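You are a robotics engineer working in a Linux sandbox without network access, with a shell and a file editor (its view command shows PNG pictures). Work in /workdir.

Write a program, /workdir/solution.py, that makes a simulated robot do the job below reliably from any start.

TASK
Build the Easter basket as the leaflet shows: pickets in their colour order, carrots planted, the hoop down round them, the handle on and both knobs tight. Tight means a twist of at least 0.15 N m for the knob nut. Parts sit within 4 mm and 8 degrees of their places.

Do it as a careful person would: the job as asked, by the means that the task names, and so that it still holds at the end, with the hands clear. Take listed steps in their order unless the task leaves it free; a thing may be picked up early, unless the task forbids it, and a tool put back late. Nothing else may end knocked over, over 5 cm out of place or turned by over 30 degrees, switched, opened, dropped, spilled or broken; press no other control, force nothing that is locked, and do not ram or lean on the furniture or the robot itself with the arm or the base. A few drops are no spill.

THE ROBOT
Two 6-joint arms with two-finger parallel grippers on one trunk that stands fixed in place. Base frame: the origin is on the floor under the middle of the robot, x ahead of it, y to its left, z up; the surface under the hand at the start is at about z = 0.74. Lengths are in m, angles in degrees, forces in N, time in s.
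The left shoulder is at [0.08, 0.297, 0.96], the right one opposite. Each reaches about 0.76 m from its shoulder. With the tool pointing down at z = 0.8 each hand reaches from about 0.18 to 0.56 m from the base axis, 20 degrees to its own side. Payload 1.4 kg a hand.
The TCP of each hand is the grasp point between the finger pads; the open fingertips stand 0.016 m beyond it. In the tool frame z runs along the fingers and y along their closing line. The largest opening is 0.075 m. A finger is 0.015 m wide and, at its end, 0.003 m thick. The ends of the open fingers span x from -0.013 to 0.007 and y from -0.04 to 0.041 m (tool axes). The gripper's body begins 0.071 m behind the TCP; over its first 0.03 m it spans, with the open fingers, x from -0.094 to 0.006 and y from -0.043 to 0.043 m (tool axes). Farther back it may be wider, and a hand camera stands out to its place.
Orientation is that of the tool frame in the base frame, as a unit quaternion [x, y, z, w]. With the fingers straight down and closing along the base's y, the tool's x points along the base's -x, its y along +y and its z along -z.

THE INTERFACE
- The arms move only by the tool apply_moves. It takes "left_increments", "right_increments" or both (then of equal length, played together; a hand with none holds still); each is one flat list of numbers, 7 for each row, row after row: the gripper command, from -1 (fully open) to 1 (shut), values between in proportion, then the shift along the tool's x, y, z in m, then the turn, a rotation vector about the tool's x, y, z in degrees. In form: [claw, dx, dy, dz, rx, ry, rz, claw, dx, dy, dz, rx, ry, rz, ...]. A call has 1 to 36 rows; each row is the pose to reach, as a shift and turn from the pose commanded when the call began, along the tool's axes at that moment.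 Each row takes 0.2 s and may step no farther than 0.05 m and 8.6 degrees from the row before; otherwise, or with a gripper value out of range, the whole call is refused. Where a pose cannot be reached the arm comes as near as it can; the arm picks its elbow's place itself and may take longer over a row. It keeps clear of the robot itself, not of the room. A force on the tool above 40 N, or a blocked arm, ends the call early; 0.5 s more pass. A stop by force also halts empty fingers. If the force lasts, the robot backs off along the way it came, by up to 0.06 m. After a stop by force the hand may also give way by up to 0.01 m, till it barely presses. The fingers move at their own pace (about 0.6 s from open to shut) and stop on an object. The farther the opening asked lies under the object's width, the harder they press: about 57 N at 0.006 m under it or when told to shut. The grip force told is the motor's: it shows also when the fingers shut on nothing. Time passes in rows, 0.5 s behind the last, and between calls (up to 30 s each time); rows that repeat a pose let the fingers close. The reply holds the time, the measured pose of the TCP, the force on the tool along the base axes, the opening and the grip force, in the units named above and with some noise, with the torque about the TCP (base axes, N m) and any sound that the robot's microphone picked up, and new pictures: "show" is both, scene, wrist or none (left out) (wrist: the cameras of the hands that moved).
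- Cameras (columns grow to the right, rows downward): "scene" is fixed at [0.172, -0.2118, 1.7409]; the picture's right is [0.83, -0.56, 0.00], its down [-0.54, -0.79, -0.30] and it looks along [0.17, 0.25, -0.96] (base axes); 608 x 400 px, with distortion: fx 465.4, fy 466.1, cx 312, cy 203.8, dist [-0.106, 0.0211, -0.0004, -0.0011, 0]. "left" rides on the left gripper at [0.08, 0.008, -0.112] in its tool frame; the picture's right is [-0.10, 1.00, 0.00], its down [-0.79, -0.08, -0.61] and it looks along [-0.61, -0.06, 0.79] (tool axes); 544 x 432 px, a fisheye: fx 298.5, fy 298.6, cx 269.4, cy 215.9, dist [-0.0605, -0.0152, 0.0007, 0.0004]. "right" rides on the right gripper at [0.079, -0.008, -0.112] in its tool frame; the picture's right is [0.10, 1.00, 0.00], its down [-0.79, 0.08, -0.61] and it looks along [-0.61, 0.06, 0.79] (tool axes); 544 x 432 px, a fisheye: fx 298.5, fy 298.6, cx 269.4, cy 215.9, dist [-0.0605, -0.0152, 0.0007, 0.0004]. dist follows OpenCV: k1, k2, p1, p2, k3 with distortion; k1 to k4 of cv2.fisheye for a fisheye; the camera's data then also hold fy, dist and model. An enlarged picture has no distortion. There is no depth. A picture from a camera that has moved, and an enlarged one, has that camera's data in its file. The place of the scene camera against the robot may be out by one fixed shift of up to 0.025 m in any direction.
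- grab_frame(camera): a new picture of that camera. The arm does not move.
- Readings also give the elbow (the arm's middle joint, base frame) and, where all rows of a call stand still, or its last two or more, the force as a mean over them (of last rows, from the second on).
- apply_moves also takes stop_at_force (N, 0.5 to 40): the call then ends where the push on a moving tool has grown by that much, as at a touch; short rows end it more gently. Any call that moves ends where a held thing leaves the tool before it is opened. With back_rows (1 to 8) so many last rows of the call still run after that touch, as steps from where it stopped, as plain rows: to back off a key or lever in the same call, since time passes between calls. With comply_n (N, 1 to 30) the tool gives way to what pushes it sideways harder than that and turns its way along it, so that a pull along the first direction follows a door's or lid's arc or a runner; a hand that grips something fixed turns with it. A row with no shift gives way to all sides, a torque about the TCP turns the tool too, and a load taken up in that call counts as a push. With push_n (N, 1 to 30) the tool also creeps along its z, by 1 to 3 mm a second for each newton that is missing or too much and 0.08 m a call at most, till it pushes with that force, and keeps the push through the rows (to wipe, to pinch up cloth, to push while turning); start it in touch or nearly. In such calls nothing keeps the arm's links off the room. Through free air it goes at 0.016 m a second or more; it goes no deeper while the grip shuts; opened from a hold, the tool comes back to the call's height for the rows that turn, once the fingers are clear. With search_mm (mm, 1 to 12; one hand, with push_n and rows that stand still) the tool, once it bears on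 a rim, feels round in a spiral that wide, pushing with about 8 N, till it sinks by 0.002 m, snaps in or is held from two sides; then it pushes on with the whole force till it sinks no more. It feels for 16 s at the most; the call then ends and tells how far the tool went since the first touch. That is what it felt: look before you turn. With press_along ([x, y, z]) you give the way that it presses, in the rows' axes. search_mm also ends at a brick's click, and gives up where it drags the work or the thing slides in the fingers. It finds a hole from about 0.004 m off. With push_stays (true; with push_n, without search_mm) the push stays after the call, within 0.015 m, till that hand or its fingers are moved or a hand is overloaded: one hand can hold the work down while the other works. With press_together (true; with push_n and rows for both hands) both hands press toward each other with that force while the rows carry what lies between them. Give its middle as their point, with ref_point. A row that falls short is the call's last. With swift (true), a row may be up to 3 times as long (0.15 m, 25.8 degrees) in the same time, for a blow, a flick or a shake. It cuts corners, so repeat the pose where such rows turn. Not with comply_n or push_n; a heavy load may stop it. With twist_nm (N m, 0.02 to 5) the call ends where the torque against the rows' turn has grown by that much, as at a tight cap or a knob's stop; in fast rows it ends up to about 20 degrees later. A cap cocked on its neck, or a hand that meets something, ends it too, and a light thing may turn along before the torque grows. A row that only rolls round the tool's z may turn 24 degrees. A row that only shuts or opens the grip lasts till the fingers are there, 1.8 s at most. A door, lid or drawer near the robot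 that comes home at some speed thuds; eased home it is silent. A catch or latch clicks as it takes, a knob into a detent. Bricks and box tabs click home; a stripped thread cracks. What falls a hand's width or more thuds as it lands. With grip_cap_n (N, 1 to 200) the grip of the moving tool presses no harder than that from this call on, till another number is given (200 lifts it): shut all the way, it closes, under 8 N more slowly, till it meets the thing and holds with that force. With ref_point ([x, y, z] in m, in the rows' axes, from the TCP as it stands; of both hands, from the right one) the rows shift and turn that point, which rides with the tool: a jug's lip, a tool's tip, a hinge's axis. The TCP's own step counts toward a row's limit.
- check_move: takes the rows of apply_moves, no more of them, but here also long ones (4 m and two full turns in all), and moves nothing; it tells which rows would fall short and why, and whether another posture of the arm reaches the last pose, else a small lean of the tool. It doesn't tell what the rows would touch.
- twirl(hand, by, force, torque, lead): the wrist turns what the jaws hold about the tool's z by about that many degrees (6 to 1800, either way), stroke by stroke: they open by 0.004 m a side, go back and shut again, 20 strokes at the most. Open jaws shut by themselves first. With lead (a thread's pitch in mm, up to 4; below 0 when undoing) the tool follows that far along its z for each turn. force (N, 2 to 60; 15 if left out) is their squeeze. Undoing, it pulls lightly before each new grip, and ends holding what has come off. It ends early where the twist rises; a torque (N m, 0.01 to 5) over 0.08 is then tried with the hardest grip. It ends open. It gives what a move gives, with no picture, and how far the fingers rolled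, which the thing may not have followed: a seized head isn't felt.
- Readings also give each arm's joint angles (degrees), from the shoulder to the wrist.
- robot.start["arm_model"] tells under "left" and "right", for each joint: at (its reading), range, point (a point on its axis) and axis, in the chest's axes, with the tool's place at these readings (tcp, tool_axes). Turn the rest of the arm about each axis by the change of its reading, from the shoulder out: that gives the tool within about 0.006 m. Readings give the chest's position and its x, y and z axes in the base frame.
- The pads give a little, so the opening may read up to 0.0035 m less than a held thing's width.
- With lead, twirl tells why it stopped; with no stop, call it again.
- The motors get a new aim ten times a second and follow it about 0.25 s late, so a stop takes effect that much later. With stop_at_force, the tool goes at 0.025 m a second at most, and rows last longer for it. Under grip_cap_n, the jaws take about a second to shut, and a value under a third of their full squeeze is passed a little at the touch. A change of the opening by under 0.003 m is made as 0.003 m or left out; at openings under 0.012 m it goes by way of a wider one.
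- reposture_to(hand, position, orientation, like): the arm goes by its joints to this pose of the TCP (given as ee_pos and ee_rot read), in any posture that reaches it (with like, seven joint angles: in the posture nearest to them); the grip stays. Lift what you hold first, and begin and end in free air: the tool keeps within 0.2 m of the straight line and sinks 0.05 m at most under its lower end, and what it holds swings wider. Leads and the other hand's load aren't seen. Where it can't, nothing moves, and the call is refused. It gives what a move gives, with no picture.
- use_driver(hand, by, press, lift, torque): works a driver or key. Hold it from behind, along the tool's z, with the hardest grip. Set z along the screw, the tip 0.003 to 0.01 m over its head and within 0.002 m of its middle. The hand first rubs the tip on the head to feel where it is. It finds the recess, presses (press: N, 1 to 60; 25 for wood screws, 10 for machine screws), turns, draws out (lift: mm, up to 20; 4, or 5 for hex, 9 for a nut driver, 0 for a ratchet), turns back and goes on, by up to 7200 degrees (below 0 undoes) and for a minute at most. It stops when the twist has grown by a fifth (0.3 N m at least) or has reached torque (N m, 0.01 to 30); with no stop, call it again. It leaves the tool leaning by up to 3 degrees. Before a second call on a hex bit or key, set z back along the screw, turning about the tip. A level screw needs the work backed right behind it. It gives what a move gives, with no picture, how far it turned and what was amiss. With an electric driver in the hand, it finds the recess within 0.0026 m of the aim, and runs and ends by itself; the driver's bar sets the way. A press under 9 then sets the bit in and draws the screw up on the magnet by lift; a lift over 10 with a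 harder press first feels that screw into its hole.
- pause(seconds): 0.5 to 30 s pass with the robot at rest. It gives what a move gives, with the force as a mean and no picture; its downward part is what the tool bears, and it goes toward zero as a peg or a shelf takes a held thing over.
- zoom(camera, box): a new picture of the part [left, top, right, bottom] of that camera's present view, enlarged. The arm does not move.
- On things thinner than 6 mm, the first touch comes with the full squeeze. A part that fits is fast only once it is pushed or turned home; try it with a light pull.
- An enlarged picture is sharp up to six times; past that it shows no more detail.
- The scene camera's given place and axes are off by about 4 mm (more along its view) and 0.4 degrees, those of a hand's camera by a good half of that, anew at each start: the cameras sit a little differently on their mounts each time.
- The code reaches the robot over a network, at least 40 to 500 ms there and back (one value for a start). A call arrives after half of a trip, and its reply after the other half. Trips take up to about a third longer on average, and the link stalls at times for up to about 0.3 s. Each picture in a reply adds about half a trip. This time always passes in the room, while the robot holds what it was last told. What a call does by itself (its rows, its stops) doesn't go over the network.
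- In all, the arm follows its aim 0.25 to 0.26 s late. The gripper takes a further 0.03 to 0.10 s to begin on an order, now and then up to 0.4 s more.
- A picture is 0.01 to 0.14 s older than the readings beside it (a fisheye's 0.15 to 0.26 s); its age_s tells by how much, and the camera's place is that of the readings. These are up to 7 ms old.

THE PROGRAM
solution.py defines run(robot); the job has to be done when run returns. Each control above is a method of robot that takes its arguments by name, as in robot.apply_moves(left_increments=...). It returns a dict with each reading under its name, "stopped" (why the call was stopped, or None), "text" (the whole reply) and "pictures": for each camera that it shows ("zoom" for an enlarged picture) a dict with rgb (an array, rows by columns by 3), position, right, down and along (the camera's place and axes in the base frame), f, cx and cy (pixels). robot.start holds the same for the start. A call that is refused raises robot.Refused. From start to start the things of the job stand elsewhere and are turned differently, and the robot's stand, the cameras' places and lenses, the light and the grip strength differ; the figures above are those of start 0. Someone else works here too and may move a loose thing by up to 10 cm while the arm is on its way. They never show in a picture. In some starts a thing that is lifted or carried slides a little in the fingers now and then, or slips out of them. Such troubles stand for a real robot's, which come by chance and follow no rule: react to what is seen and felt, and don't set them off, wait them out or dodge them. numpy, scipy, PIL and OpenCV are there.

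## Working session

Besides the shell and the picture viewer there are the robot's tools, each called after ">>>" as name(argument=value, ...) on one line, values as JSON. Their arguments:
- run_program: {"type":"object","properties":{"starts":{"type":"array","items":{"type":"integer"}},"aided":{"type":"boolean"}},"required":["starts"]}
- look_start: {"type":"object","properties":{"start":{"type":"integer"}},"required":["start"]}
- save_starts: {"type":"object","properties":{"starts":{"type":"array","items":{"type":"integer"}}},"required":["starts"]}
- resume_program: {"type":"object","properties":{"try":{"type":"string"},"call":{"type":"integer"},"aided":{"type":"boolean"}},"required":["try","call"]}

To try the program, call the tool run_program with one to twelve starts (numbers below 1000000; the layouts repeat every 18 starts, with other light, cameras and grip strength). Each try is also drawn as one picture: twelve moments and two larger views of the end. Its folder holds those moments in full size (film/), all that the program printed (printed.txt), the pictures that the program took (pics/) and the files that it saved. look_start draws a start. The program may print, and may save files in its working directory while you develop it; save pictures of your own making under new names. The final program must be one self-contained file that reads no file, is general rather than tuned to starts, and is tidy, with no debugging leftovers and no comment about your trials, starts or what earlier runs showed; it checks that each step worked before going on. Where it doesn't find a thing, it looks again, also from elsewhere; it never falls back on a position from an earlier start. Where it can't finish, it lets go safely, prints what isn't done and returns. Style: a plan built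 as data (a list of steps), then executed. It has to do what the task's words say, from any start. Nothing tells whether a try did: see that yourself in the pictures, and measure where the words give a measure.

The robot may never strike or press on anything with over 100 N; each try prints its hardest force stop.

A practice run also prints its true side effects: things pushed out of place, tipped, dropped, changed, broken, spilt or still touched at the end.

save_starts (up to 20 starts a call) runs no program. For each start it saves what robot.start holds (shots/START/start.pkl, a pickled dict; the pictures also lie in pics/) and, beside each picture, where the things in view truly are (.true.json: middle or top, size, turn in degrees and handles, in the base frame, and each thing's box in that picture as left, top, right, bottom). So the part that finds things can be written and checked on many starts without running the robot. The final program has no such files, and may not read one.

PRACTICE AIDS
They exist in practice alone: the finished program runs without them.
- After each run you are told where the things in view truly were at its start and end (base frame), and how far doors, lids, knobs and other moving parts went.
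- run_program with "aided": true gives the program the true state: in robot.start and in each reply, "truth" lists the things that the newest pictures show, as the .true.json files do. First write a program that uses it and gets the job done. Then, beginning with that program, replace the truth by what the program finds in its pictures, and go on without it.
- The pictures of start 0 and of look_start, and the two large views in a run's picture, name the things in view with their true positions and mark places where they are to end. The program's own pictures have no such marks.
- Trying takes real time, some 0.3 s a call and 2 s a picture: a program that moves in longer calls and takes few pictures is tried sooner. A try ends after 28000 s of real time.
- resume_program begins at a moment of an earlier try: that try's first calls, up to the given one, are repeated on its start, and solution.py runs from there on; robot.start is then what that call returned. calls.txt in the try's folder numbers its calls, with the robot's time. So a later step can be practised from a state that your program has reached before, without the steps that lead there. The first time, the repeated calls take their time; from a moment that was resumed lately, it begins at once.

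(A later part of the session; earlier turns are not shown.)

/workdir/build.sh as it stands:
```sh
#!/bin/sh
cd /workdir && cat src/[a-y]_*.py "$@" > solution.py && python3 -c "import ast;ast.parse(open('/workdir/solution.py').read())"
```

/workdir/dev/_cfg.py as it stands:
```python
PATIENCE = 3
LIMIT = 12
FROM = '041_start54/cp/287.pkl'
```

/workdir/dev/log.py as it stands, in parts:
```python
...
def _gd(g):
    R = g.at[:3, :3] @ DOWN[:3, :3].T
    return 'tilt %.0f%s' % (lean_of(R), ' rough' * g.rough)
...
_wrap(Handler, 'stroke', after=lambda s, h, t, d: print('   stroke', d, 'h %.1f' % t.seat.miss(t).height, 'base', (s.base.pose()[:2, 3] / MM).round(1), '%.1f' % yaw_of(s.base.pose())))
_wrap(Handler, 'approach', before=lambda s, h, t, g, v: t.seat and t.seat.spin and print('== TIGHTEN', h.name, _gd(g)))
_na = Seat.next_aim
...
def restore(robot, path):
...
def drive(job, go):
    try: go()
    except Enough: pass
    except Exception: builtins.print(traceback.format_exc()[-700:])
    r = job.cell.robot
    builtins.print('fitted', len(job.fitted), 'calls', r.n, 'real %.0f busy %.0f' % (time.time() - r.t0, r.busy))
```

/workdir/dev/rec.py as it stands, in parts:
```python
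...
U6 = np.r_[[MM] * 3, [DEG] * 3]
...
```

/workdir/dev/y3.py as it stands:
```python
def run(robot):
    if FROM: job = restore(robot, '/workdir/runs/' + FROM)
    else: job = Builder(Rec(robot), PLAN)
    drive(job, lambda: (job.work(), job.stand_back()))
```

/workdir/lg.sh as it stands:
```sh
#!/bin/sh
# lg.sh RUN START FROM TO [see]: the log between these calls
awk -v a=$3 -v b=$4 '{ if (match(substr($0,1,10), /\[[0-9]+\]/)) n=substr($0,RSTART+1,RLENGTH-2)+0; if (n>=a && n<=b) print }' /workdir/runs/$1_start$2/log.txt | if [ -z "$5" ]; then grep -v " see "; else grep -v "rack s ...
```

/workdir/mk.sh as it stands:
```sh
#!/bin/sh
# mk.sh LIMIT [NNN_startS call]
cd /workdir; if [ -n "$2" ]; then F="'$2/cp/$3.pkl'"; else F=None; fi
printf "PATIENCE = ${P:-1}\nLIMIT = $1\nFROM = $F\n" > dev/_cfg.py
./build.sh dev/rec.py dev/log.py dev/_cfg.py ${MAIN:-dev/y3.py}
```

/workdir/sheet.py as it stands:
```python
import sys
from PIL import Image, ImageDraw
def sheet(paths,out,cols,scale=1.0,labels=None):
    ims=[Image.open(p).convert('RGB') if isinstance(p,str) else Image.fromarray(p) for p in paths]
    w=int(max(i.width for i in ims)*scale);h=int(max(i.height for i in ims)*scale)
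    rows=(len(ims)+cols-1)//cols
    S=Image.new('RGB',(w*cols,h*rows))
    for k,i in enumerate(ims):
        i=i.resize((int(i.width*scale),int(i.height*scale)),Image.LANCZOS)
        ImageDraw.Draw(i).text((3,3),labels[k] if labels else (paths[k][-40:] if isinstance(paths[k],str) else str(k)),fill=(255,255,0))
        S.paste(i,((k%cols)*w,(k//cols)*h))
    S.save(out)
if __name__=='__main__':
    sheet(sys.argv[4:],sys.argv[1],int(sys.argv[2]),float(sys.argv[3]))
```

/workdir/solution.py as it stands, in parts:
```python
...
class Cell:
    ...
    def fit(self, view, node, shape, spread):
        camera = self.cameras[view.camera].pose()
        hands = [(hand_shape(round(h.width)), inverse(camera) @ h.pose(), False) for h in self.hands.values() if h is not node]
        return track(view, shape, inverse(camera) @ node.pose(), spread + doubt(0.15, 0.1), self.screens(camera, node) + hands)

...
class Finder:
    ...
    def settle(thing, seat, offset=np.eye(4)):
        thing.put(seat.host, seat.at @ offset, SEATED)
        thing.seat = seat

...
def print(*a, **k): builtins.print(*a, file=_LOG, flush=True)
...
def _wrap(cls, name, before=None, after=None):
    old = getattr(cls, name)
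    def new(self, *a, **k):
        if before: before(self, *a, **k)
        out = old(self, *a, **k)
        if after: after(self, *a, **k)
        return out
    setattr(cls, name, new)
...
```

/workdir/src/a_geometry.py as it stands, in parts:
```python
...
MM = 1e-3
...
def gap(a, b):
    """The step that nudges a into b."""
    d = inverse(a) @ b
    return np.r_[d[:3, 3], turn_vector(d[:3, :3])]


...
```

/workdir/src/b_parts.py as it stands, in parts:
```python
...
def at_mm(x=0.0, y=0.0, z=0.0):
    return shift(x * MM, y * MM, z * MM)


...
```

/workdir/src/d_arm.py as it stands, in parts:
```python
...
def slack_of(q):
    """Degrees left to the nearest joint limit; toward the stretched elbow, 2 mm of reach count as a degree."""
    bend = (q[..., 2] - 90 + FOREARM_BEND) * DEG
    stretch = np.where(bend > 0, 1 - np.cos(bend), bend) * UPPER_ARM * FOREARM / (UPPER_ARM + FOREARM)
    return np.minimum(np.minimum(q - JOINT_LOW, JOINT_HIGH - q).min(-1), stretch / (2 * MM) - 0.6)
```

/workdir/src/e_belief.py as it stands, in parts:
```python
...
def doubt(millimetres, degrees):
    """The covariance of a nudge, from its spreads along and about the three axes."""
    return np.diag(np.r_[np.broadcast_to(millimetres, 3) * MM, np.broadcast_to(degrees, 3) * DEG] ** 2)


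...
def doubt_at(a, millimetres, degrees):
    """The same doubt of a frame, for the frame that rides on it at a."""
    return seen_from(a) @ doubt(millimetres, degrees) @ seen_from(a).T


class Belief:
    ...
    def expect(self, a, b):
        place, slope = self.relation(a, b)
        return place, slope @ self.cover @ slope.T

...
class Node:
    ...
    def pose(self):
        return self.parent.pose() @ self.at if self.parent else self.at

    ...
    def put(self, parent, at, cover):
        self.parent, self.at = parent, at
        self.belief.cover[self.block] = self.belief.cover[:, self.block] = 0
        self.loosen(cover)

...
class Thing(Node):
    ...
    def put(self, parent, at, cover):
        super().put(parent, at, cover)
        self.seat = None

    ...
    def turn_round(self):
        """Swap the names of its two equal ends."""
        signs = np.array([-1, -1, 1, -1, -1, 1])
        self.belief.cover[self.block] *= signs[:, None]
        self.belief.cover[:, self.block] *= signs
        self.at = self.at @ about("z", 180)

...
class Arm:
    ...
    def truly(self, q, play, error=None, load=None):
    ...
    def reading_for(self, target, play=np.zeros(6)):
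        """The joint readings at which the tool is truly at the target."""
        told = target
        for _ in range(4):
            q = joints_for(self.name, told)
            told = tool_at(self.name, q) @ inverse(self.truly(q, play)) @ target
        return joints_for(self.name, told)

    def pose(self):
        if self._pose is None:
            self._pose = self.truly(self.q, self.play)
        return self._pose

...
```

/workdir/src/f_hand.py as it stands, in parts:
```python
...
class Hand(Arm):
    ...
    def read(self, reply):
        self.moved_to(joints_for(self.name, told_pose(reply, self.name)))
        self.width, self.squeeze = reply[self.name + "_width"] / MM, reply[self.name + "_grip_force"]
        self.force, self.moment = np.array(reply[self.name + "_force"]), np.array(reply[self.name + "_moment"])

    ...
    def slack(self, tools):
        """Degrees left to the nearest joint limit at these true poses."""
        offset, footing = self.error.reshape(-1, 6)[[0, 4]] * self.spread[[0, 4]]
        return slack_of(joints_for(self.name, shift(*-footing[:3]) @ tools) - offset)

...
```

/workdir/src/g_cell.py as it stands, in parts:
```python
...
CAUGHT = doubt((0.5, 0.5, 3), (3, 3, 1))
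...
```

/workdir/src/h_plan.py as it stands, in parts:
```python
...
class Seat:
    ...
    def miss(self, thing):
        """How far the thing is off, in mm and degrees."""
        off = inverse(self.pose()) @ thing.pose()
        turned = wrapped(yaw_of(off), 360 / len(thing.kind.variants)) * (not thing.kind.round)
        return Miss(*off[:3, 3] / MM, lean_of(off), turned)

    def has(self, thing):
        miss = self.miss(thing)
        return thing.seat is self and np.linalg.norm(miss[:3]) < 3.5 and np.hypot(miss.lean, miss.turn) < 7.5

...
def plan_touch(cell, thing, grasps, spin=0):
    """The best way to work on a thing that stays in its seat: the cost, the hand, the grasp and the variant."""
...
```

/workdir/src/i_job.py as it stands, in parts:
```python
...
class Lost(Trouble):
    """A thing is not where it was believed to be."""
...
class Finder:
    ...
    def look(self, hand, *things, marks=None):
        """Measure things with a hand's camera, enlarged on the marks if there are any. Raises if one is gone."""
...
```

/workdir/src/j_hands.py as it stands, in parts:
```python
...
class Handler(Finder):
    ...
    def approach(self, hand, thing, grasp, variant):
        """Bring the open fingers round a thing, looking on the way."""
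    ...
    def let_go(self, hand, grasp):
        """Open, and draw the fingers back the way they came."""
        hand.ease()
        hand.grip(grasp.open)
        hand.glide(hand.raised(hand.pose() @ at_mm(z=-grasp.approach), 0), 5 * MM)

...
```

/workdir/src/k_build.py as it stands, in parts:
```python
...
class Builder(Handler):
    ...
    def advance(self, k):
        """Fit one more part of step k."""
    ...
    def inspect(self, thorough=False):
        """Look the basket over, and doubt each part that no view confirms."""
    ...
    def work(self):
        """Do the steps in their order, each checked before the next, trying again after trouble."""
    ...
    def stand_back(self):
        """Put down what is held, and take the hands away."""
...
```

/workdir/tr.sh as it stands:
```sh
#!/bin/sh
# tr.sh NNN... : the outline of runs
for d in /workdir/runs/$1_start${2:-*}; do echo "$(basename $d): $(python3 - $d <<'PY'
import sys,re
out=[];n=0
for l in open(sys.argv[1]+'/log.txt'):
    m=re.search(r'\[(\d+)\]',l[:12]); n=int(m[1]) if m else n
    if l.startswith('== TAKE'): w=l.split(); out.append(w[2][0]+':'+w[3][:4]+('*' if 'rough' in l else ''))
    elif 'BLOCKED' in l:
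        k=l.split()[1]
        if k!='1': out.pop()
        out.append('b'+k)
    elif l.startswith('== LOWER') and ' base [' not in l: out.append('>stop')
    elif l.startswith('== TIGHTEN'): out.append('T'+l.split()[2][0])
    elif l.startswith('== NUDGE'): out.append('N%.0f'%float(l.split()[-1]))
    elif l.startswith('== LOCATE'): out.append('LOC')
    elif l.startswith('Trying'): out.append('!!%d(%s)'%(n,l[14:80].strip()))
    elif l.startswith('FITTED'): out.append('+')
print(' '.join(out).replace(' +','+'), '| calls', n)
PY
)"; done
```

View /workdir/v/a.png

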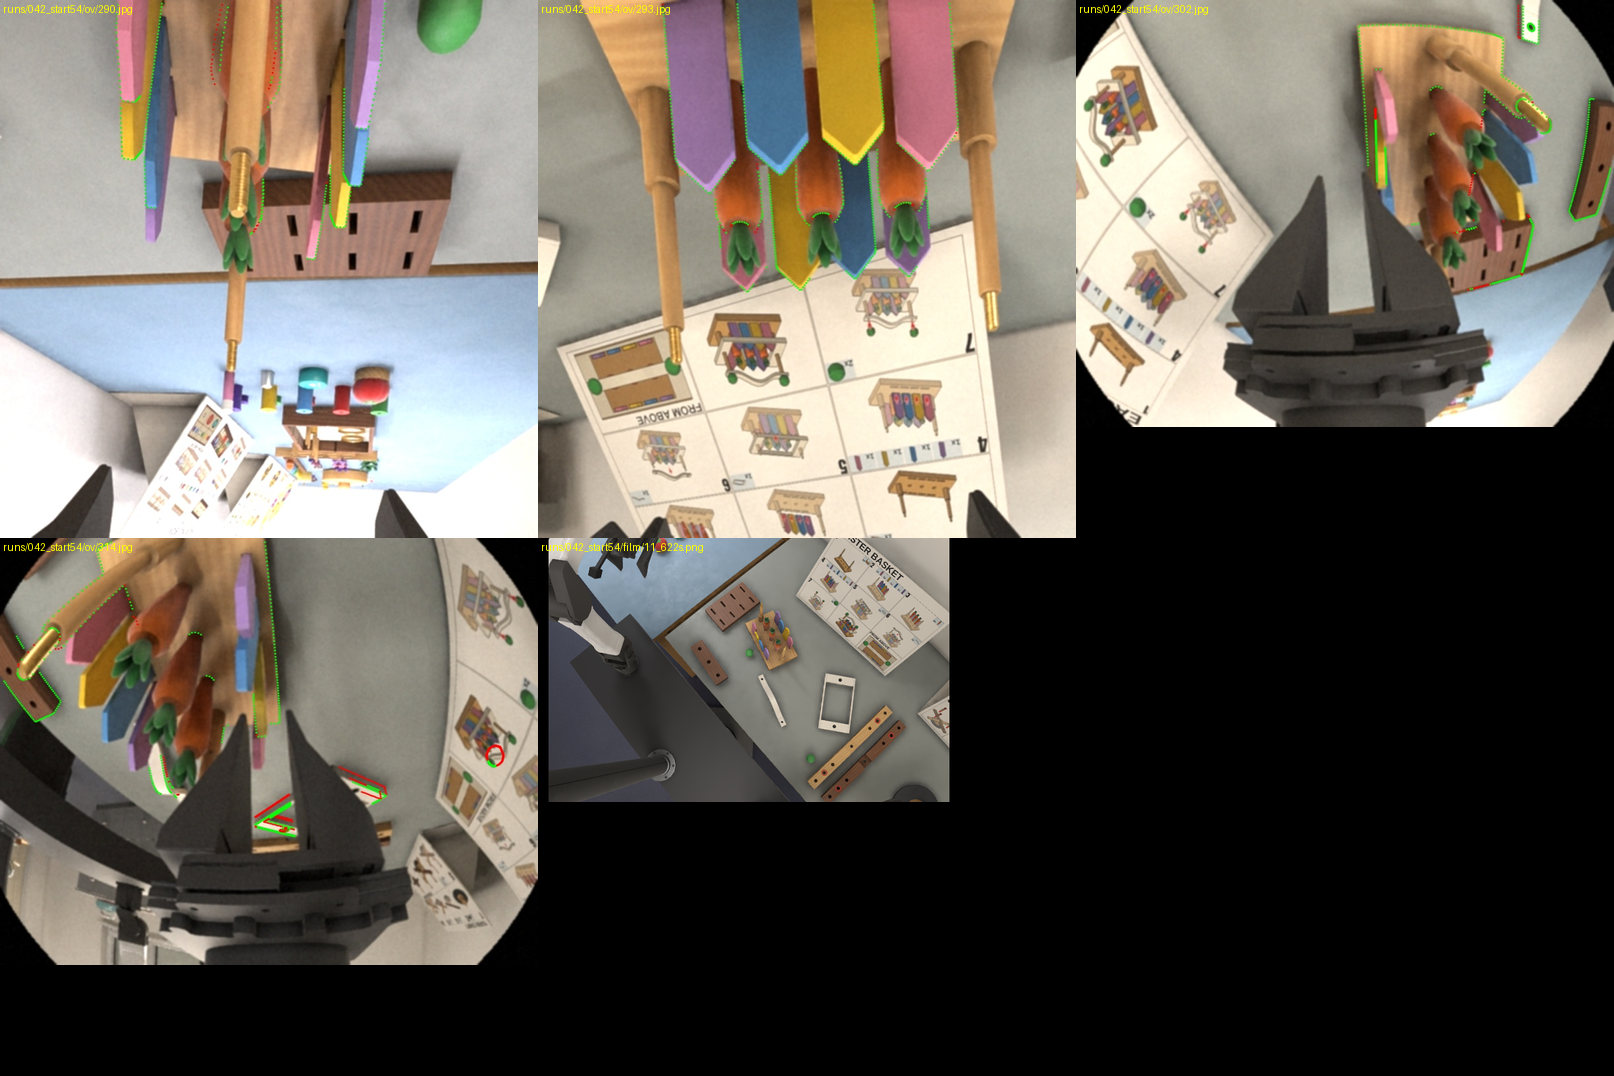

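```bash
cd /workdir; cat dev/replay.py | head -40; sed -n 1,12p dev/q2.py; cat > dev/q7.py <<'EOF'
exec(open('/workdir/dev/q2.py').read().split('for f in sys')[0])
job=restore(R,'/workdir/runs/042_start54/cp/293.pkl')
for p in job.pickets:
    if p.at[0,0]<0: p.turn_round()
    c,h,g,v=plan_touch(job.cell,p,[g for g in p.kind.grasps if not g.rough])
    for nm,at in (('seat',p.seat.pose()),('real',p.pose())):
        ts=[at@v@g.at@at_mm(z=-b) for b in (0,g.approach)]
        P(p.name,nm,'%.1f'%c,h.name,_gd(g),h.slack(np.array(ts)).round(1),[slack_of(h.reading_for(t)).round(1) for t in ts],h.reading_for(ts[1]).round(0),gap(h.truly(h.reading_for(ts[1]),np.zeros(6)),ts[1])[:3]/MM)
EOF
python3 dev/q7.py
```

```text
"""replay.py NNN_startS until [hook.py] [solution]: run a solution (default: the run's own) on the recorded replies of that run (in /tmp/rp)"""
import sys,glob,pickle,os,shutil
d=f'/workdir/runs/{sys.argv[1]}'; f=open(d+'/rec.pkl','rb'); until=int(sys.argv[2]); hook=open(sys.argv[3]).read() if len(sys.argv)>3 and sys.argv[3]!='-' else ''
src=open(sys.argv[4] if len(sys.argv)>4 else d+'/solution.py').read()
w='/tmp/rp/'+os.path.basename(d); shutil.rmtree(w,ignore_errors=True); os.makedirs(w); os.chdir(w)
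import types; m=types.ModuleType('sol'); sys.modules['sol']=m; G=m.__dict__; exec(compile(src,'solution.py','exec'),G)
class R:
    class Refused(Exception): pass
    start=pickle.load(f)[2]; n=0
    def __getattr__(s,name):
        def call(**kw):
            s.n+=1
            try: m,k,r=pickle.load(f)
            except EOFError: raise G['Enough']
            if m!=name or s.n>until: print('ended at',s.n,name,m); raise G['Enough']
            return r
        return call
G['checkpoint']=lambda job:None; G['RUN']=sys.argv[1]
exec(hook,G)
G['run'](R())
if 'finish' in G: G['finish']()
import sys, os; os.makedirs('/tmp/q', exist_ok=True); os.chdir('/tmp/q')
exec(open('/workdir/solution.py').read()); P=builtins.print
class R: start = {}; Refused = Exception
def why(job, th, seat, tag):
    G=th.kind.grasps; V=th.kind.variants
    for h in job.hands:
        c=reach_costs(h,[seat],G,V)[0]; cl=job.cell.cloud(h,th); out=[]
        for g in range(len(G)):
            vs=[v for v in range(len(V)) if np.isfinite(c[g,v])]
            if vs:
                cs=[c[g,v]+crowding(job.cell,h,th,seat,G[g],V[v],cl) for v in vs]
                out.append('%d%s:%.1f'%(g,'*'*G[g].rough,min(cs)))
pink picket seat 0.9 left tilt 10 [37.7 33. ] [np.float64(37.7), np.float64(32.7)] [-24.  31.  89.  55. -10. -81.] [-0. -0. -0.]
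pink picket real 0.9 left tilt 10 [35.8 28.3] [np.float64(35.5), np.float64(28.0)] [-23.  34.  84.  60. -10. -82.] [-0. -0. -0.]
yellow picket seat 4.9 left tilt 5 [15.2 10. ] [np.float64(15.7), np.float64(10.5)] [-26.  55.  48.  75.   5. 100.] [ 0.  0. -0.]
yellow picket real 4.9 left tilt 5 [ 6.5 -1.8] [np.float64(7.0), np.float64(-1.2)] [-25.  67.  25.  89.   5. 100.] [-0. -0.  0.]
blue picket seat 2.9 left tilt 10 [15.7 11.3] [np.float64(15.7), np.float64(11.3)] [-26.  54.  49.  72. -10. -79.] [-0. -0. -0.]
blue picket real 2.9 left tilt 10 [15.3 10.8] [np.float64(15.3), np.float64(10.7)] [-26.  55.  48.  73. -10. -80.] [-0. -0. -0.]
lilac picket seat 1.4 left tilt 10 [9.2 8.3] [np.float64(9.4), np.float64(8.6)] [-35.  36.  81.  63.  10. 109.] [ 0.  0. -0.]
lilac picket real 1.4 left tilt 10 [9.7 8.8] [np.float64(9.9), np.float64(9.1)] [-35.  36.  81.  63.  10. 109.] [ 0.  0. -0.]
pink picket seat 2.9 left tilt 5 [12.   6.8] [np.float64(12.6), np.float64(7.2)] [-29.  58.  42.  78.   5. 104.] [ 0.  0. -0.]
pink picket real 2.9 left tilt 5 [12.5  7.3] [np.float64(13.1), np.float64(7.8)] [-29.  58.  43.  77.   5. 104.] [ 0.  0. -0.]
yellow picket seat 1.0 left tilt 10 [17.7 16.8] [np.float64(17.9), np.float64(17.0)] [-26.  32.  87.  59.  10. 101.] [ 0.  0. -0.]
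yellow picket real 1.0 left tilt 10 [18.1 17.1] [np.float64(18.2), np.float64(17.3)] [-27.  27.  95.  53.  11. 101.] [ 0.  0. -0.]
blue picket seat 3.8 left tilt 15 [41.9 34.8] [np.float64(41.6), np.float64(34.5)] [-30.  32.  88.  54. -15. -75.] [-0. -0. -0.]
blue picket real 3.8 left tilt 15 [44.6 40.8] [np.float64(44.7), np.float64(40.6)] [-30.  28.  95.  47. -14. -75.] [-0. -0. -0.]
lilac picket seat 1.8 left tilt 10 [17.7 13.1] [np.float64(17.7), np.float64(13.1)] [-22.  53.  52.  71. -10. -83.] [-0. -0. -0.]
lilac picket real 1.8 left tilt 10 [9.9 4.4] [np.float64(9.8), np.float64(4.2)] [-22.  61.  36.  82. -10. -84.] [ 0. -0.  0.]
```

```bash
cd /workdir; cat > /tmp/e3.py <<'EOF'
import sys; sys.path.insert(0,'dev'); from ed import sub
sub('j','''    def approach(self, hand, thing, grasp, variant):
        """Bring the open fingers round a thing, looking on the way."""
        def tool(back):
            return thing.pose() @ variant @ grasp.at @ at_mm(z=-back)
''','''    def approach(self, hand, thing, grasp, variant, upright=False):
        """Bring the open fingers round a thing, looking on the way; they lean as it does, or else as its seat does."""
        def tool(back):
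            at = thing.pose() @ variant @ grasp.at
            if upright:
                at = pose((thing.seat.pose() @ variant @ grasp.at)[:3, :3], at[:3, 3])
            return at @ at_mm(z=-back)
''')
sub('j','''                self.approach(hand, picket, grasp, variant)
''','''                self.approach(hand, picket, grasp, variant, upright=True)
''')
sub('e','return doubt((0.3, 0.3, 1.5), (3, 3, 1))','return doubt((0.3, 0.3, 0.5), (3, 3, 1))')
sub('j','''        self.let_go(hand, hand.grasp)
        self.look(hand, seat.host, thing)
''','''        self.let_go(hand, hand.grasp)
        self.look(hand, seat.host, thing)
        if seat.host and not seat.has(thing):
            raise Lost(thing)
''')
sub('k','''        for thing, seen in verdicts.items():
            if False in seen and True not in seen:
                raise Lost(thing)
''','''        for goal, thing in self.fitted.items():
            if False in verdicts[thing] and True not in verdicts[thing] or not goal.has(thing):
                raise Lost(thing)
''')
sub('k','''                if checked < k:
                    self.inspect()
                    checked = k if all(goal.has(thing) for goal, thing in self.fitted.items()) else checked
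                else:
                    checked = k
                    self.advance(k)
''','''                unchecked, checked = checked < k, min(checked, k)
                if unchecked:
                    self.inspect()
                    checked = k
                else:
                    self.advance(k)
''')
sub('g','''            thing.put(seat and seat.host, at, CAUGHT if seat else doubt_at(pose(at[:3, :3]), (60, 60, 0.2), (0.05, 0.05, 30)))
            thing.seat = seat
''','''            if seat:
                thing.put(seat.host, at, doubt((0.5, 0.5, 3 if at[2, 3] > seat.at[2, 3] else 0.5), (3, 3, 1)))
            else:
                thing.put(None, at, doubt_at(pose(at[:3, :3]), (60, 60, 0.2), (0.05, 0.05, 30)))
            thing.seat = seat
''')
sub('g','CAUGHT = doubt((0.5, 0.5, 3), (3, 3, 1))\n','')
EOF
python3 /tmp/e3.py; P=3 ./mk.sh 12 041_start54 287
```

```text
(no output)
```

>>> resume_program(try="041_start54", call=287)

```text
start 54: the program ran to its end; ended at 538 s after 12 calls; force stops 0; side effects: none; picture: runs/043_start54/film.png
truly, at the start (base frame, m): basket base middle [0.502, -0.021, 0.816], turned 167.0 degrees; pink picket middle [0.472, 0.298, 0.791], turned -92.0 degrees; yellow picket middle [0.426, 0.248, 0.791], turned -92.0 degrees; blue picket middle [0.384, 0.301, 0.791], turned -92.0 degrees; lilac picket middle [0.516, 0.297, 0.791], turned -92.0 degrees; lilac picket middle [0.47, 0.246, 0.791], turned -92.0 degrees; blue picket middle [0.428, 0.3, 0.791], turned -92.0 degrees; yellow picket middle [0.382, 0.249, 0.791], turned -92.0 degrees; pink picket middle [0.514, 0.245, 0.791], turned -92.0 degrees; felt carrot middle [0.264, 0.226, 0.798], turned -96.0 degrees; felt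 carrot middle [0.258, 0.171, 0.798], turned -96.0 degrees; felt carrot middle [0.253, 0.115, 0.798], turned -96.0 degrees; basket hoop middle [0.487, -0.214, 0.747], turned -142.0 degrees; basket handle middle [0.332, -0.064, 0.757], turned 73.0 degrees; knob nut middle [0.299, -0.285, 0.752], turned -61.0 degrees; knob nut middle [0.382, 0.107, 0.752], turned 103.0 degrees
truly, at the end (base frame, m): basket base middle [0.467, 0.092, 0.816], turned -105.0 degrees; pink picket middle [0.44, 0.148, 0.792], turned 75.0 degrees; yellow picket middle [0.427, 0.119, 0.791], turned -105.0 degrees; blue picket middle [0.513, 0.096, 0.791], turned 75.0 degrees; lilac picket middle [0.523, 0.125, 0.791], turned 75.0 degrees; lilac picket middle [0.414, 0.058, 0.791], turned -105.0 degrees; blue picket middle [0.42, 0.089, 0.791], turned -105.0 degrees; yellow picket middle [0.507, 0.065, 0.791], turned 75.0 degrees; pink picket middle [0.497, 0.036, 0.791], turned -105.0 degrees; felt carrot middle [0.467, 0.091, 0.798], turned 59.0 degrees; felt carrot middle [0.478, 0.13, 0.798], turned 165.0 degrees; felt carrot middle [0.456, 0.053, 0.798], turned -72.0 degrees; basket hoop middle [0.487, -0.214, 0.747], turned -142.0 degrees; basket handle middle [0.332, -0.064, 0.757], turned 73.0 degrees; knob nut middle [0.299, -0.285, 0.752], turned -61.0 degrees; knob nut middle [0.382, 0.107, 0.752], turned 103.0 degrees
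ion.py", line 2266, in new
    out = old(self, *a, **k)
  File "solution.py", line 2135, in advance
    getattr(self, step.prepare)()
    ~~~~~~~~~~~~~~~~~~~~~~~~~~~^^
  File "solution.py", line 2126, in straighten_pickets
    self.straighten(picket)
    ~~~~~~~~~~~~~~~^^^^^^^^
  File "solution.py", line 2266, in new
    out = old(self, *a, **k)
  File "solution.py", line 1922, in straighten
    self.approach(hand, picket, grasp, variant, upright=True)
    ~~~~~~~~~~~~~^^^^^^^^^^^^^^^^^^^^^^^^^^^^^^^^^^^^^^^^^^^^
  File "solution.py", line 2265, in new
    if before: before(self, *a, **k)
               ~~~~~~^^^^^^^^^^^^^^^
TypeError: <lambda>() got an unexpected keyword argument 'upright'

fitted 11 calls 299 real 22 busy 15
```

```bash
cd /workdir; ./tr.sh 043; ./lg.sh 043 54 299 500 | cut -c1-150 | grep -v " travel \[0.25" | head -90
```

```text
043_start54: N6 | calls 299
 worst [1.5 0.9 2.3 5.5 0.6] [-3.3 5.6 0.5 0.5 0.3 6.3 6. 5.5]
== NUDGE yellow picket 5.6
```

```bash
cd /workdir; sed -i "s/_wrap(Handler, 'approach', before=lambda s, h, t, g, v:/_wrap(Handler, 'approach', before=lambda s, h, t, g, v, **k:/" dev/log.py; P=3 ./mk.sh 12 041_start54 287
```

```text
(no output)
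```

>>> resume_program(try="041_start54", call=287)

```text
start 54: the program ran to its end; ended at 659 s after 86 calls; force stops 0; side effects: none; picture: runs/044_start54/film.png
truly, at the start (base frame, m): basket base middle [0.502, -0.021, 0.816], turned 167.0 degrees; pink picket middle [0.472, 0.298, 0.791], turned -92.0 degrees; yellow picket middle [0.426, 0.248, 0.791], turned -92.0 degrees; blue picket middle [0.384, 0.301, 0.791], turned -92.0 degrees; lilac picket middle [0.516, 0.297, 0.791], turned -92.0 degrees; lilac picket middle [0.47, 0.246, 0.791], turned -92.0 degrees; blue picket middle [0.428, 0.3, 0.791], turned -92.0 degrees; yellow picket middle [0.382, 0.249, 0.791], turned -92.0 degrees; pink picket middle [0.514, 0.245, 0.791], turned -92.0 degrees; felt carrot middle [0.264, 0.226, 0.798], turned -96.0 degrees; felt carrot middle [0.258, 0.171, 0.798], turned -96.0 degrees; felt carrot middle [0.253, 0.115, 0.798], turned -96.0 degrees; basket hoop middle [0.487, -0.214, 0.747], turned -142.0 degrees; basket handle middle [0.332, -0.064, 0.757], turned 73.0 degrees; knob nut middle [0.299, -0.285, 0.752], turned -61.0 degrees; knob nut middle [0.382, 0.107, 0.752], turned 103.0 degrees
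truly, at the end (base frame, m): basket base middle [0.467, 0.092, 0.816], turned -105.0 degrees; pink picket middle [0.44, 0.148, 0.792], turned 75.0 degrees; yellow picket middle [0.43, 0.118, 0.791], turned -105.0 degrees; blue picket middle [0.513, 0.096, 0.791], turned 75.0 degrees; lilac picket middle [0.519, 0.126, 0.791], turned 75.0 degrees; lilac picket middle [0.414, 0.058, 0.791], turned -105.0 degrees; blue picket middle [0.422, 0.088, 0.791], turned -105.0 degrees; yellow picket middle [0.503, 0.066, 0.791], turned 75.0 degrees; pink picket middle [0.497, 0.036, 0.791], turned -105.0 degrees; felt carrot middle [0.467, 0.091, 0.798], turned 59.0 degrees; felt carrot middle [0.478, 0.13, 0.798], turned 165.0 degrees; felt carrot middle [0.456, 0.053, 0.798], turned -72.0 degrees; basket hoop middle [0.467, 0.091, 0.811], turned -105.0 degrees; basket handle middle [0.332, -0.064, 0.757], turned 73.0 degrees; knob nut middle [0.382, 0.107, 0.752], turned 103.0 degrees; carrot holder middle [0.258, 0.171, 0.75], turned -96.0 degrees
fitted 12 calls 373 real 144 busy 128
```

```bash
cd /workdir; ./tr.sh 044; ./lg.sh 044 54 299 500 | cut -c1-150 | grep -v " travel \[0.25" | head -90
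```

```text
044_start54: N6 N6 N6 N6 r:hoop+ | calls 373
 worst [1.4 1. 2.3 5.5 0.6] [-3.3 5.7 0.4 0.6 0.3 6.4 6.1 5.7]
== NUDGE yellow picket 5.7
[301] t547 l travel [0.512 0.06 0.868] err [-1.1 -1.3 -1.4 -0. -0. 0.6] F [-5. 2.9 -1.1] w 18.6 0.1
[303] t549 l glide z107.8 err [0.5 0.2 -2.8 -0.1 -0.1 -0.2] F [-3.9 1.7 -0.3] w 18.6 0.0
[305] t551 l glide z89.8 err [-1.5 1.2 -2.6 -0.5 0. 0.1] F [-2.7 1.1 0.8] w 18.6 0.0
[306] t553 l glide z89.6 err [0.3 -0.1 -1.8 -0.5 -0.1 -0.] F [5.4 -2.8 -0.7] w 18.6 0.0
[308] t555 l grip 19 F [0.2 -0.8 -0.8] w 18.6 0.0
[309] t557 l glide z126.3 err [-0.4 -0.5 0.1 -0.1 -0. -0.] F [0.2 0.3 -2.1] w 18.6 0.0
 now -3.4
== NUDGE yellow picket 6.4
[311] t561 l travel [0.426 0.111 0.867] err [0.8 -1.3 -1. 0.3 0.2 -0.2] F [-0.1 0.5 1.7] w 18.6 0.0
[313] t563 l glide z107.4 err [-0.8 0.4 -1. -0.2 -0.1 0.3] F [-2. 0.9 1.4] w 18.6 0.1
[315] t565 l glide z89.6 err [-1. 1.3 0.4 -0.2 -0.2 -0.1] F [0.2 -0.5 1.6] w 18.6 0.0
[316] t568 l glide z89.5 err [-0.5 0.1 0.1 -0.2 -0.1 -0.2] F [-3.5 1.5 -0.2] w 18.6 0.1
[318] t569 l grip 19 F [-0.2 0.5 -0.8] w 18.6 0.1
[319] t572 l glide z128.4 err [-0.4 1.2 -1.9 -0.3 -0.1 0.1] F [0.2 0.2 -2.4] w 18.6 0.0
 now 0.8
== NUDGE blue picket 6.0
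[322] t580 l travel [0.423 0.099 0.866] err [0.5 2.1 2.4 -0.4 0.1 -0.5] F [-0.2 -0.2 0.7] w 18.6 0.0
[324] t582 l glide z107.2 err [-0.8 0.1 -0.5 -0.2 0.1 -0.] F [2.5 -0.4 1.3] w 18.6 0.2
[326] t584 l glide z89.7 err [-0.5 1.2 -1. 0.6 0.1 -0.1] F [0.1 0. 2.] w 18.6 0.0
[327] t587 l glide z89.4 err [-0.5 1.9 -1.9 0.7 0.2 -0.1] F [-4.3 1.3 0.2] w 18.6 0.0
[329] t588 l grip 19 F [-1. 0.1 -0.1] w 18.6 0.0
[330] t591 l glide z124.6 err [-0.7 0.1 -1.8 0.3 0.1 -0.1] F [-0.2 -0.4 -1.6] w 18.6 0.0
 now 0.5
== NUDGE lilac picket 5.8
[332] t594 l travel [0.53 0.132 0.866] err [-2.1 -3. -0.7 0.4 0.2 0.1] F [6. -2.8 0.6] w 18.6 0.0
[334] t596 l glide z107.0 err [-1. 0.8 -2.5 0.4 -0.1 -0.1] F [0. -0.3 0.7] w 18.6 0.1
[336] t598 l glide z89.2 err [1.5 1.2 1.5 0.1 -0. 0.] F [0.8 0.6 1.3] w 18.6 0.1
[337] t601 l glide z89.5 err [0.2 1.1 0.2 0.1 0. 0.2] F [1.8 -1.2 -0.9] w 18.6 0.1
[339] t602 l grip 19 F [-1.7 0. -1.1] w 18.6 0.0
[340] t605 l glide z124.8 err [-0.4 1. -0.6 0.2 0.1 -0.1] F [5.8 -3. -1.8] w 18.6 0.2
 now -4.8
== TAKE right hoop tilt 30 [0.492 -0.216 0.739]
[343] t616 r travel [0.442 -0.193 0.789] err [0.3 -1.8 -0.2 -0. 0. 0.1] F [0.3 -0.3 0.4] w 19.0 0.1
[345] t618 r glide z34.4 err [-0.6 -1.5 -1.1 -0.1 0.2 0.2] F [-3. -1. 2.1] w 19.0 0.0
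[347] t620 r glide z18.8 err [0.2 -0.4 0. -0.1 0. 0.1] F [-1.8 -1.1 1.1] w 19.0 0.1
[349] t622 r grip 0 F [-2.3 -1. 2.2] w 3.8 56.9
[350] t624 r glide z33.3 err [1.5 0.4 1.7 0.1 -0.2 -0.1] F [0.3 0.2 -1.3] w 3.8 56.2
== LOWER right hoop base [0.469 0.089 0.805]
[352] t629 r travel [0.42 0.095 0.928] err [2.5 -0.8 3.8 0.2 -0.6 -0.1] F [6.5 6.3 2.] w 3.8 57.1
[354] t633 l travel [0.335 0.214 0.997] err [0.8 2.1 2.7 -0.4 0.2 -0.4] F [1.5 1.5 1.6] w 74.9 0.1
[355] t635 r glide z185.3 err [1.4 0.2 0.8 0.3 -0.3 -0.2] F [0.9 -0.6 1.1] w 3.8 57.4
[358] t638 r glide z164.2 err [0.6 -0.1 -0.1 -0.1 -0. -0.] F [0.5 -0.4 0.5] w 3.8 57.5
[359] t639 r glide z168.2 err [-0.5 0. -0.1 -0.2 0.1 -0.1] F [-3.9 -3.9 -3.5] w 3.8 57.3
[362] t642 r glide z147.1 err [0.4 0.1 2.8 0.3 -0.3 -0.1] F [3.5 3.2 0.4] w 3.8 57.2
[363] t646 r glide z111.1 err [0. 1. 1.1 0.2 -0.4 -0.3] F [0.7 0.8 1.8] w 3.8 57.1
 miss [1.2 0.1 28.4 0.5 0.1]
[365] t648 r grip 18 F [0.8 0. 0.1] w 19.0 0.2
[366] t650 r glide z142.6 err [1. 0.4 -2.8 -0. 0.4 0.3] F [3. 2.2 -0.7] w 19.0 0.1
FITTED ('hoop', array([-0.6, 0.3, -0.8, 0.2, -0.1]))
== INSPECT
[368] t654 r travel [0.462 -0.012 0.992] err [1.8 0.3 -2.8 -0. 0.3 0.1] F [1.5 1.4 -0.2] w 74.9 0.1
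[371] t658 l travel [0.317 0.085 1.005] err [-0.6 0.6 -0.1 -0.2 -0.1 0.1] F [0.1 2.8 -1.8] w 74.9 0.0
 worst [1.2 1.7 2.8 6.4 0.6] 
CHECKPOINT 373 fitted 12 real 144
```

```bash
cd /workdir; cat > dev/q8.py <<'EOF'
exec(open('/workdir/dev/q2.py').read().split('for f in sys')[0])
for f in sys.argv[1:]:
    job=restore(R,'/workdir/runs/%s/cp/%s.pkl'%tuple(f.split(':')))
    P(f)
    for g,t in job.fitted.items():
        if 'picket' in t.name: continue
        s=np.sqrt(np.diag(job.cell.belief.expect(job.base,t)[1]))/U6
        P('  ',t.name,np.round(g.miss(t),1),s.round(1))
EOF
python3 dev/q8.py 044_start54:373 041_start54:287 041_start67:297 041_start57:$(ls runs/041_start57/cp | sed 's/.pkl//' | sort -n | tail -1); python3 sheet.py v/a.png 3 0.66 runs/044_start54/ov/299.jpg runs/044_start54/ov/370.jpg runs/044_start54/ov/373.jpg
```

```text
044_start54:373
   carrot [ 0.5  0.9 -2.6  5.5  0. ] [0.4 0.5 0.7 0.7 0.5 0. ]
   carrot [-0.3  1.7  0.1  3.6 -0. ] [0.4 0.5 0.4 0.5 0.3 0. ]
   carrot [-0.2  1.1 -2.8  6.4  0. ] [0.3 0.5 0.5 0.7 0.3 0. ]
   hoop [-0.5  0.2 -0.4  0.1 -0. ] [0.1 0.1 0.1 0.1 0.1 0.1]
041_start54:287
   carrot [ 0.1  1.  -2.1  4.7  0. ] [0.4 0.4 0.7 0.7 0.4 0. ]
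   carrot [ 0.3  0.  -2.4  4.8 -0. ] [0.3 0.4 0.7 0.7 0.4 0. ]
   carrot [-0.   0.5 -1.8  4.4 -0. ] [0.3 0.4 0.6 0.7 0.3 0. ]
041_start67:297
   carrot [-0.3  0.4  0.5  0.9  0. ] [0.3 0.2 0.5 0.4 0.6 0. ]
   carrot [-1.6  0.1  1.1  0.2  0. ] [0.1 0.3 0.4 0.4 0.1 0. ]
   carrot [0.  0.2 0.5 1.2 0. ] [0.4 0.2 0.4 0.3 0.4 0. ]
041_start57:582
   carrot [ 0.3 -0.4 -1.3  4.  -0. ] [0.3 0.4 0.5 0.5 0.5 0. ]
   carrot [-0.1 -0.6 -0.8  3.6 -0. ] [0.4 0.4 0.5 0.5 0.5 0. ]
   carrot [-0.3  0.4 -2.3  5.6 -0. ] [0.4 0.3 0.5 0.6 0.5 0. ]
   hoop [ 0.3  0.1 -0.   0.   0. ] [0.1 0.1 0.1 0.1 0.1 0.1]
   handle [ 0.8 -0.4  0.2  0.   0.3] [0.1 0.1 0.1 0.2 0.1 0.1]
   knob nut [-0.3  0.9  0.3  0.2  0. ] [0.2 0.2 0.3 0.2 0.1 0. ]
```

View /workdir/v/a.png

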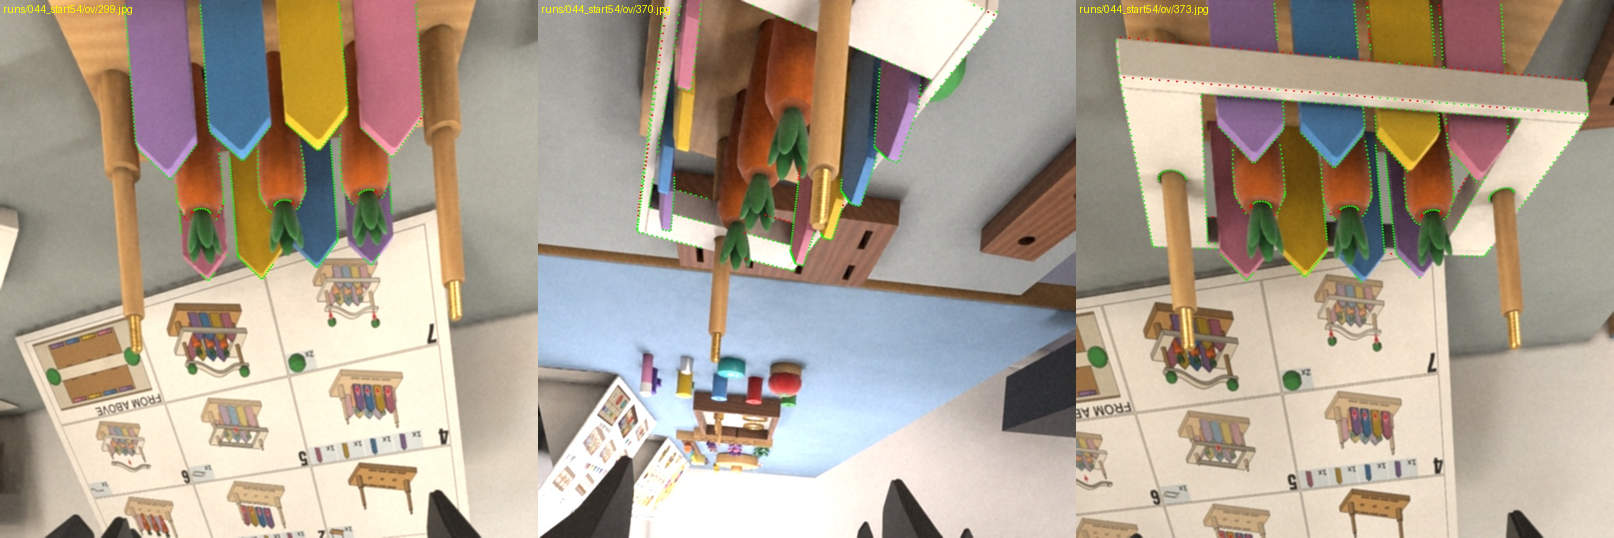

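```bash
cd /workdir; grep -n "give" src/a_geometry.py; ls runs/044_start54; cat > /tmp/e4.py <<'EOF'
import sys; sys.path.insert(0,'dev'); from ed import sub
sub('g','''        """Learn from a fit. A hand's camera hardly tells how far off a small thing in its own fingers is."""
        floor = doubt(0.08, 0.06)
''','''        """Learn from a fit, though hardly the slant of a standing carrot or the distance of a small thing in the fingers."""
        floor = doubt(0.08, 0.06)
        if node.name == "carrot" and node.seat:
            floor = floor + doubt_at(at_mm(z=-75), 0.3, (8, 8, 0))
''')
EOF
python3 /tmp/e4.py; P=3 ./mk.sh 99; cat > /tmp/h.py <<'EOF'
def finish():
    pass
_wrap(Builder,'inspect',after=lambda s,**k: builtins.print([np.round(g.miss(t),1).tolist()[:4] for g,t in s.fitted.items() if t.name=='carrot']))
EOF
(python3 dev/replay.py 041_start54 287 /tmp/h.py solution.py > /tmp/a.txt 2>&1 & python3 dev/replay.py 041_start57 340 /tmp/h.py solution.py > /tmp/b.txt 2>&1; wait); cat /tmp/a.txt /tmp/b.txt
```

```text
150:    Its girth is known to within `give`. Glossy faces lose their colour at a grazing sight.
153:    def __init__(self, solids, holes=(), spacing=3 * MM, grain=4 * MM, give=0.1 * MM, glossy=False):
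176:        self.swelling = 1 + np.array([1, 1, 0]) * give / abs(self.corners).max(0)
calls.txt
cp
film
film.png
log.txt
ov
pics
printed.txt
rec.pkl
solution.py
[]
ended at 154 apply_moves zoom
fitted 5 calls 154 real 50 busy 0
[]
ended at 133 reposture_to apply_moves
fitted 5 calls 133 real 42 busy 0
```

```bash
cd /workdir; tail -5 /tmp/rp/041_start54/log.txt | cut -c1-150; P=3 ./mk.sh 12 041_start54 287; cat >> /tmp/h.py <<'EOF'
_r=restore
def restore(*a):
    j=_r(*a)
    for c in j.carrots: j.settle(c,c.seat)
    return j
EOF
python3 dev/replay.py 044_start54 86 /tmp/h.py solution.py
```

```text
[150] t271 l glide z84.2 err [ 1.4  0.4 -0.1  0.3  0.3 -0.2] F [-1.3 -0.1  1.6] M [0.02 0.04 0.  ] w 31.9 0.2
   [151] see l carrot rack share 1.00/1.00 n 31 moved [-0.   0.   0.1 -0.   0.   0. ]
   [151] see l carrot share 0.86/0.87 n 92 moved [ 0.3  0.4  0.1  0.6  0.1 -0. ]
[152] t272 l glide z84.2 err [ 1.4  0.1 -0.6  0.5  0.2  0.2] F [-1.4 -0.6  2.9] M [0.05 0.04 0.01] w 13.3 17.5
[153] t275 l grip 10  F [-0.4 -1.7 -1.3] M [ 0.02 -0.05  0.08] w 13.3 17.8
[[-0.0, 0.0, -0.0, 1.3], [0.0, -0.1, 0.1, 1.6], [0.0, -0.1, 0.1, 1.2]]
[[-0.0, 0.0, 0.5, 0.9], [0.0, -0.1, 0.1, 1.8], [0.0, -0.0, 0.1, 1.4]]
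ended at 15 reposture_to grab_frame
fitted 11 calls 302 real 7 busy 0
```

```bash
cd /workdir; cat > dev/y4.py <<'EOF'
def run(robot):
    job = restore(robot, '/workdir/runs/' + FROM)
    hoop = job.loose[3]; job.settle(hoop, job.seats[4][0]); hoop.found = False; job.ready_for = None
    drive(job, lambda: (job.work(), job.stand_back()))
EOF
MAIN=dev/y4.py P=3 ./mk.sh 12 041_start54 321
```

```text
(no output)
```

>>> resume_program(try="041_start54", call=321)

```text
start 54: the program ran to its end; ended at 767 s after 108 calls; force stops 0; side effects: none; picture: runs/045_start54/film.png
truly, at the start (base frame, m): basket base middle [0.502, -0.021, 0.816], turned 167.0 degrees; pink picket middle [0.472, 0.298, 0.791], turned -92.0 degrees; yellow picket middle [0.426, 0.248, 0.791], turned -92.0 degrees; blue picket middle [0.384, 0.301, 0.791], turned -92.0 degrees; lilac picket middle [0.516, 0.297, 0.791], turned -92.0 degrees; lilac picket middle [0.47, 0.246, 0.791], turned -92.0 degrees; blue picket middle [0.428, 0.3, 0.791], turned -92.0 degrees; yellow picket middle [0.382, 0.249, 0.791], turned -92.0 degrees; pink picket middle [0.514, 0.245, 0.791], turned -92.0 degrees; felt carrot middle [0.264, 0.226, 0.798], turned -96.0 degrees; felt carrot middle [0.258, 0.171, 0.798], turned -96.0 degrees; felt carrot middle [0.253, 0.115, 0.798], turned -96.0 degrees; basket hoop middle [0.487, -0.214, 0.747], turned -142.0 degrees; basket handle middle [0.332, -0.064, 0.757], turned 73.0 degrees; knob nut middle [0.299, -0.285, 0.752], turned -61.0 degrees; knob nut middle [0.382, 0.107, 0.752], turned 103.0 degrees
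truly, at the end (base frame, m): basket base middle [0.467, 0.092, 0.816], turned -105.0 degrees; pink picket middle [0.44, 0.148, 0.792], turned 75.0 degrees; yellow picket middle [0.43, 0.118, 0.791], turned -105.0 degrees; blue picket middle [0.513, 0.096, 0.791], turned 75.0 degrees; lilac picket middle [0.519, 0.126, 0.791], turned 75.0 degrees; lilac picket middle [0.414, 0.058, 0.791], turned -105.0 degrees; blue picket middle [0.422, 0.088, 0.791], turned -105.0 degrees; yellow picket middle [0.505, 0.065, 0.791], turned 75.0 degrees; pink picket middle [0.497, 0.036, 0.791], turned -105.0 degrees; felt carrot middle [0.467, 0.091, 0.798], turned 59.0 degrees; felt carrot middle [0.478, 0.13, 0.798], turned 165.0 degrees; felt carrot middle [0.456, 0.053, 0.798], turned -72.0 degrees; basket hoop middle [0.467, 0.091, 0.811], turned -105.0 degrees; basket handle middle [0.332, -0.064, 0.757], turned 73.0 degrees; knob nut middle [0.299, -0.285, 0.752], turned -61.0 degrees; knob nut middle [0.382, 0.107, 0.752], turned 103.0 degrees
fitted 12 calls 429 real 209 busy 189
```

```bash
cd /workdir; ./tr.sh 045; ./lg.sh 045 54 299 500 | cut -c1-150 | grep -v "^\[" | head -50
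```

```text
045_start54: LOC r:hoop >stop N6 N6 N6 N5 r:hoop+ | calls 429
 found at [0.472 0.092 0.842] lean 1
== INSPECT
 worst [0.7 1. 2.2 5.2 0.8] 
CHECKPOINT 328 fitted 11 real 17
== INSPECT
 worst [0.8 1. 2.2 5.5 0.9] [-3.2 6. 0.9 0.4 0.6 5.9 6.1 4.9]
== TAKE right hoop tilt 45 [0.472 0.092 0.835]
== LOWER right hoop None [0.56 -0.04 0.74]
 miss [-0.5 1.3 0.2 0.2 0.1]
== NUDGE yellow picket 6.0
 now -0.8
== NUDGE yellow picket 5.9
 now 1.0
== NUDGE blue picket 6.0
 now 0.6
== NUDGE lilac picket 4.9
 now -4.8
== TAKE right hoop tilt 45 [0.56 -0.041 0.74]
== LOWER right hoop base [0.471 0.091 0.805]
 miss [0.7 -1.1 28.6 0.3 -0.]
FITTED ('hoop', array([-0.7, -0.3, -0.5, 0.1, 0.4]))
== INSPECT
 worst [0.8 1. 2.5 5.3 0.7] 
CHECKPOINT 429 fitted 12 real 209
```

```bash
cd /workdir; cp -r src bak/ctx9b; P=4 ./mk.sh 99; free -m | head -2
```

```text
               total        used        free      shared  buff/cache   available
Mem:            3984         366        3280          13         569        3618
```

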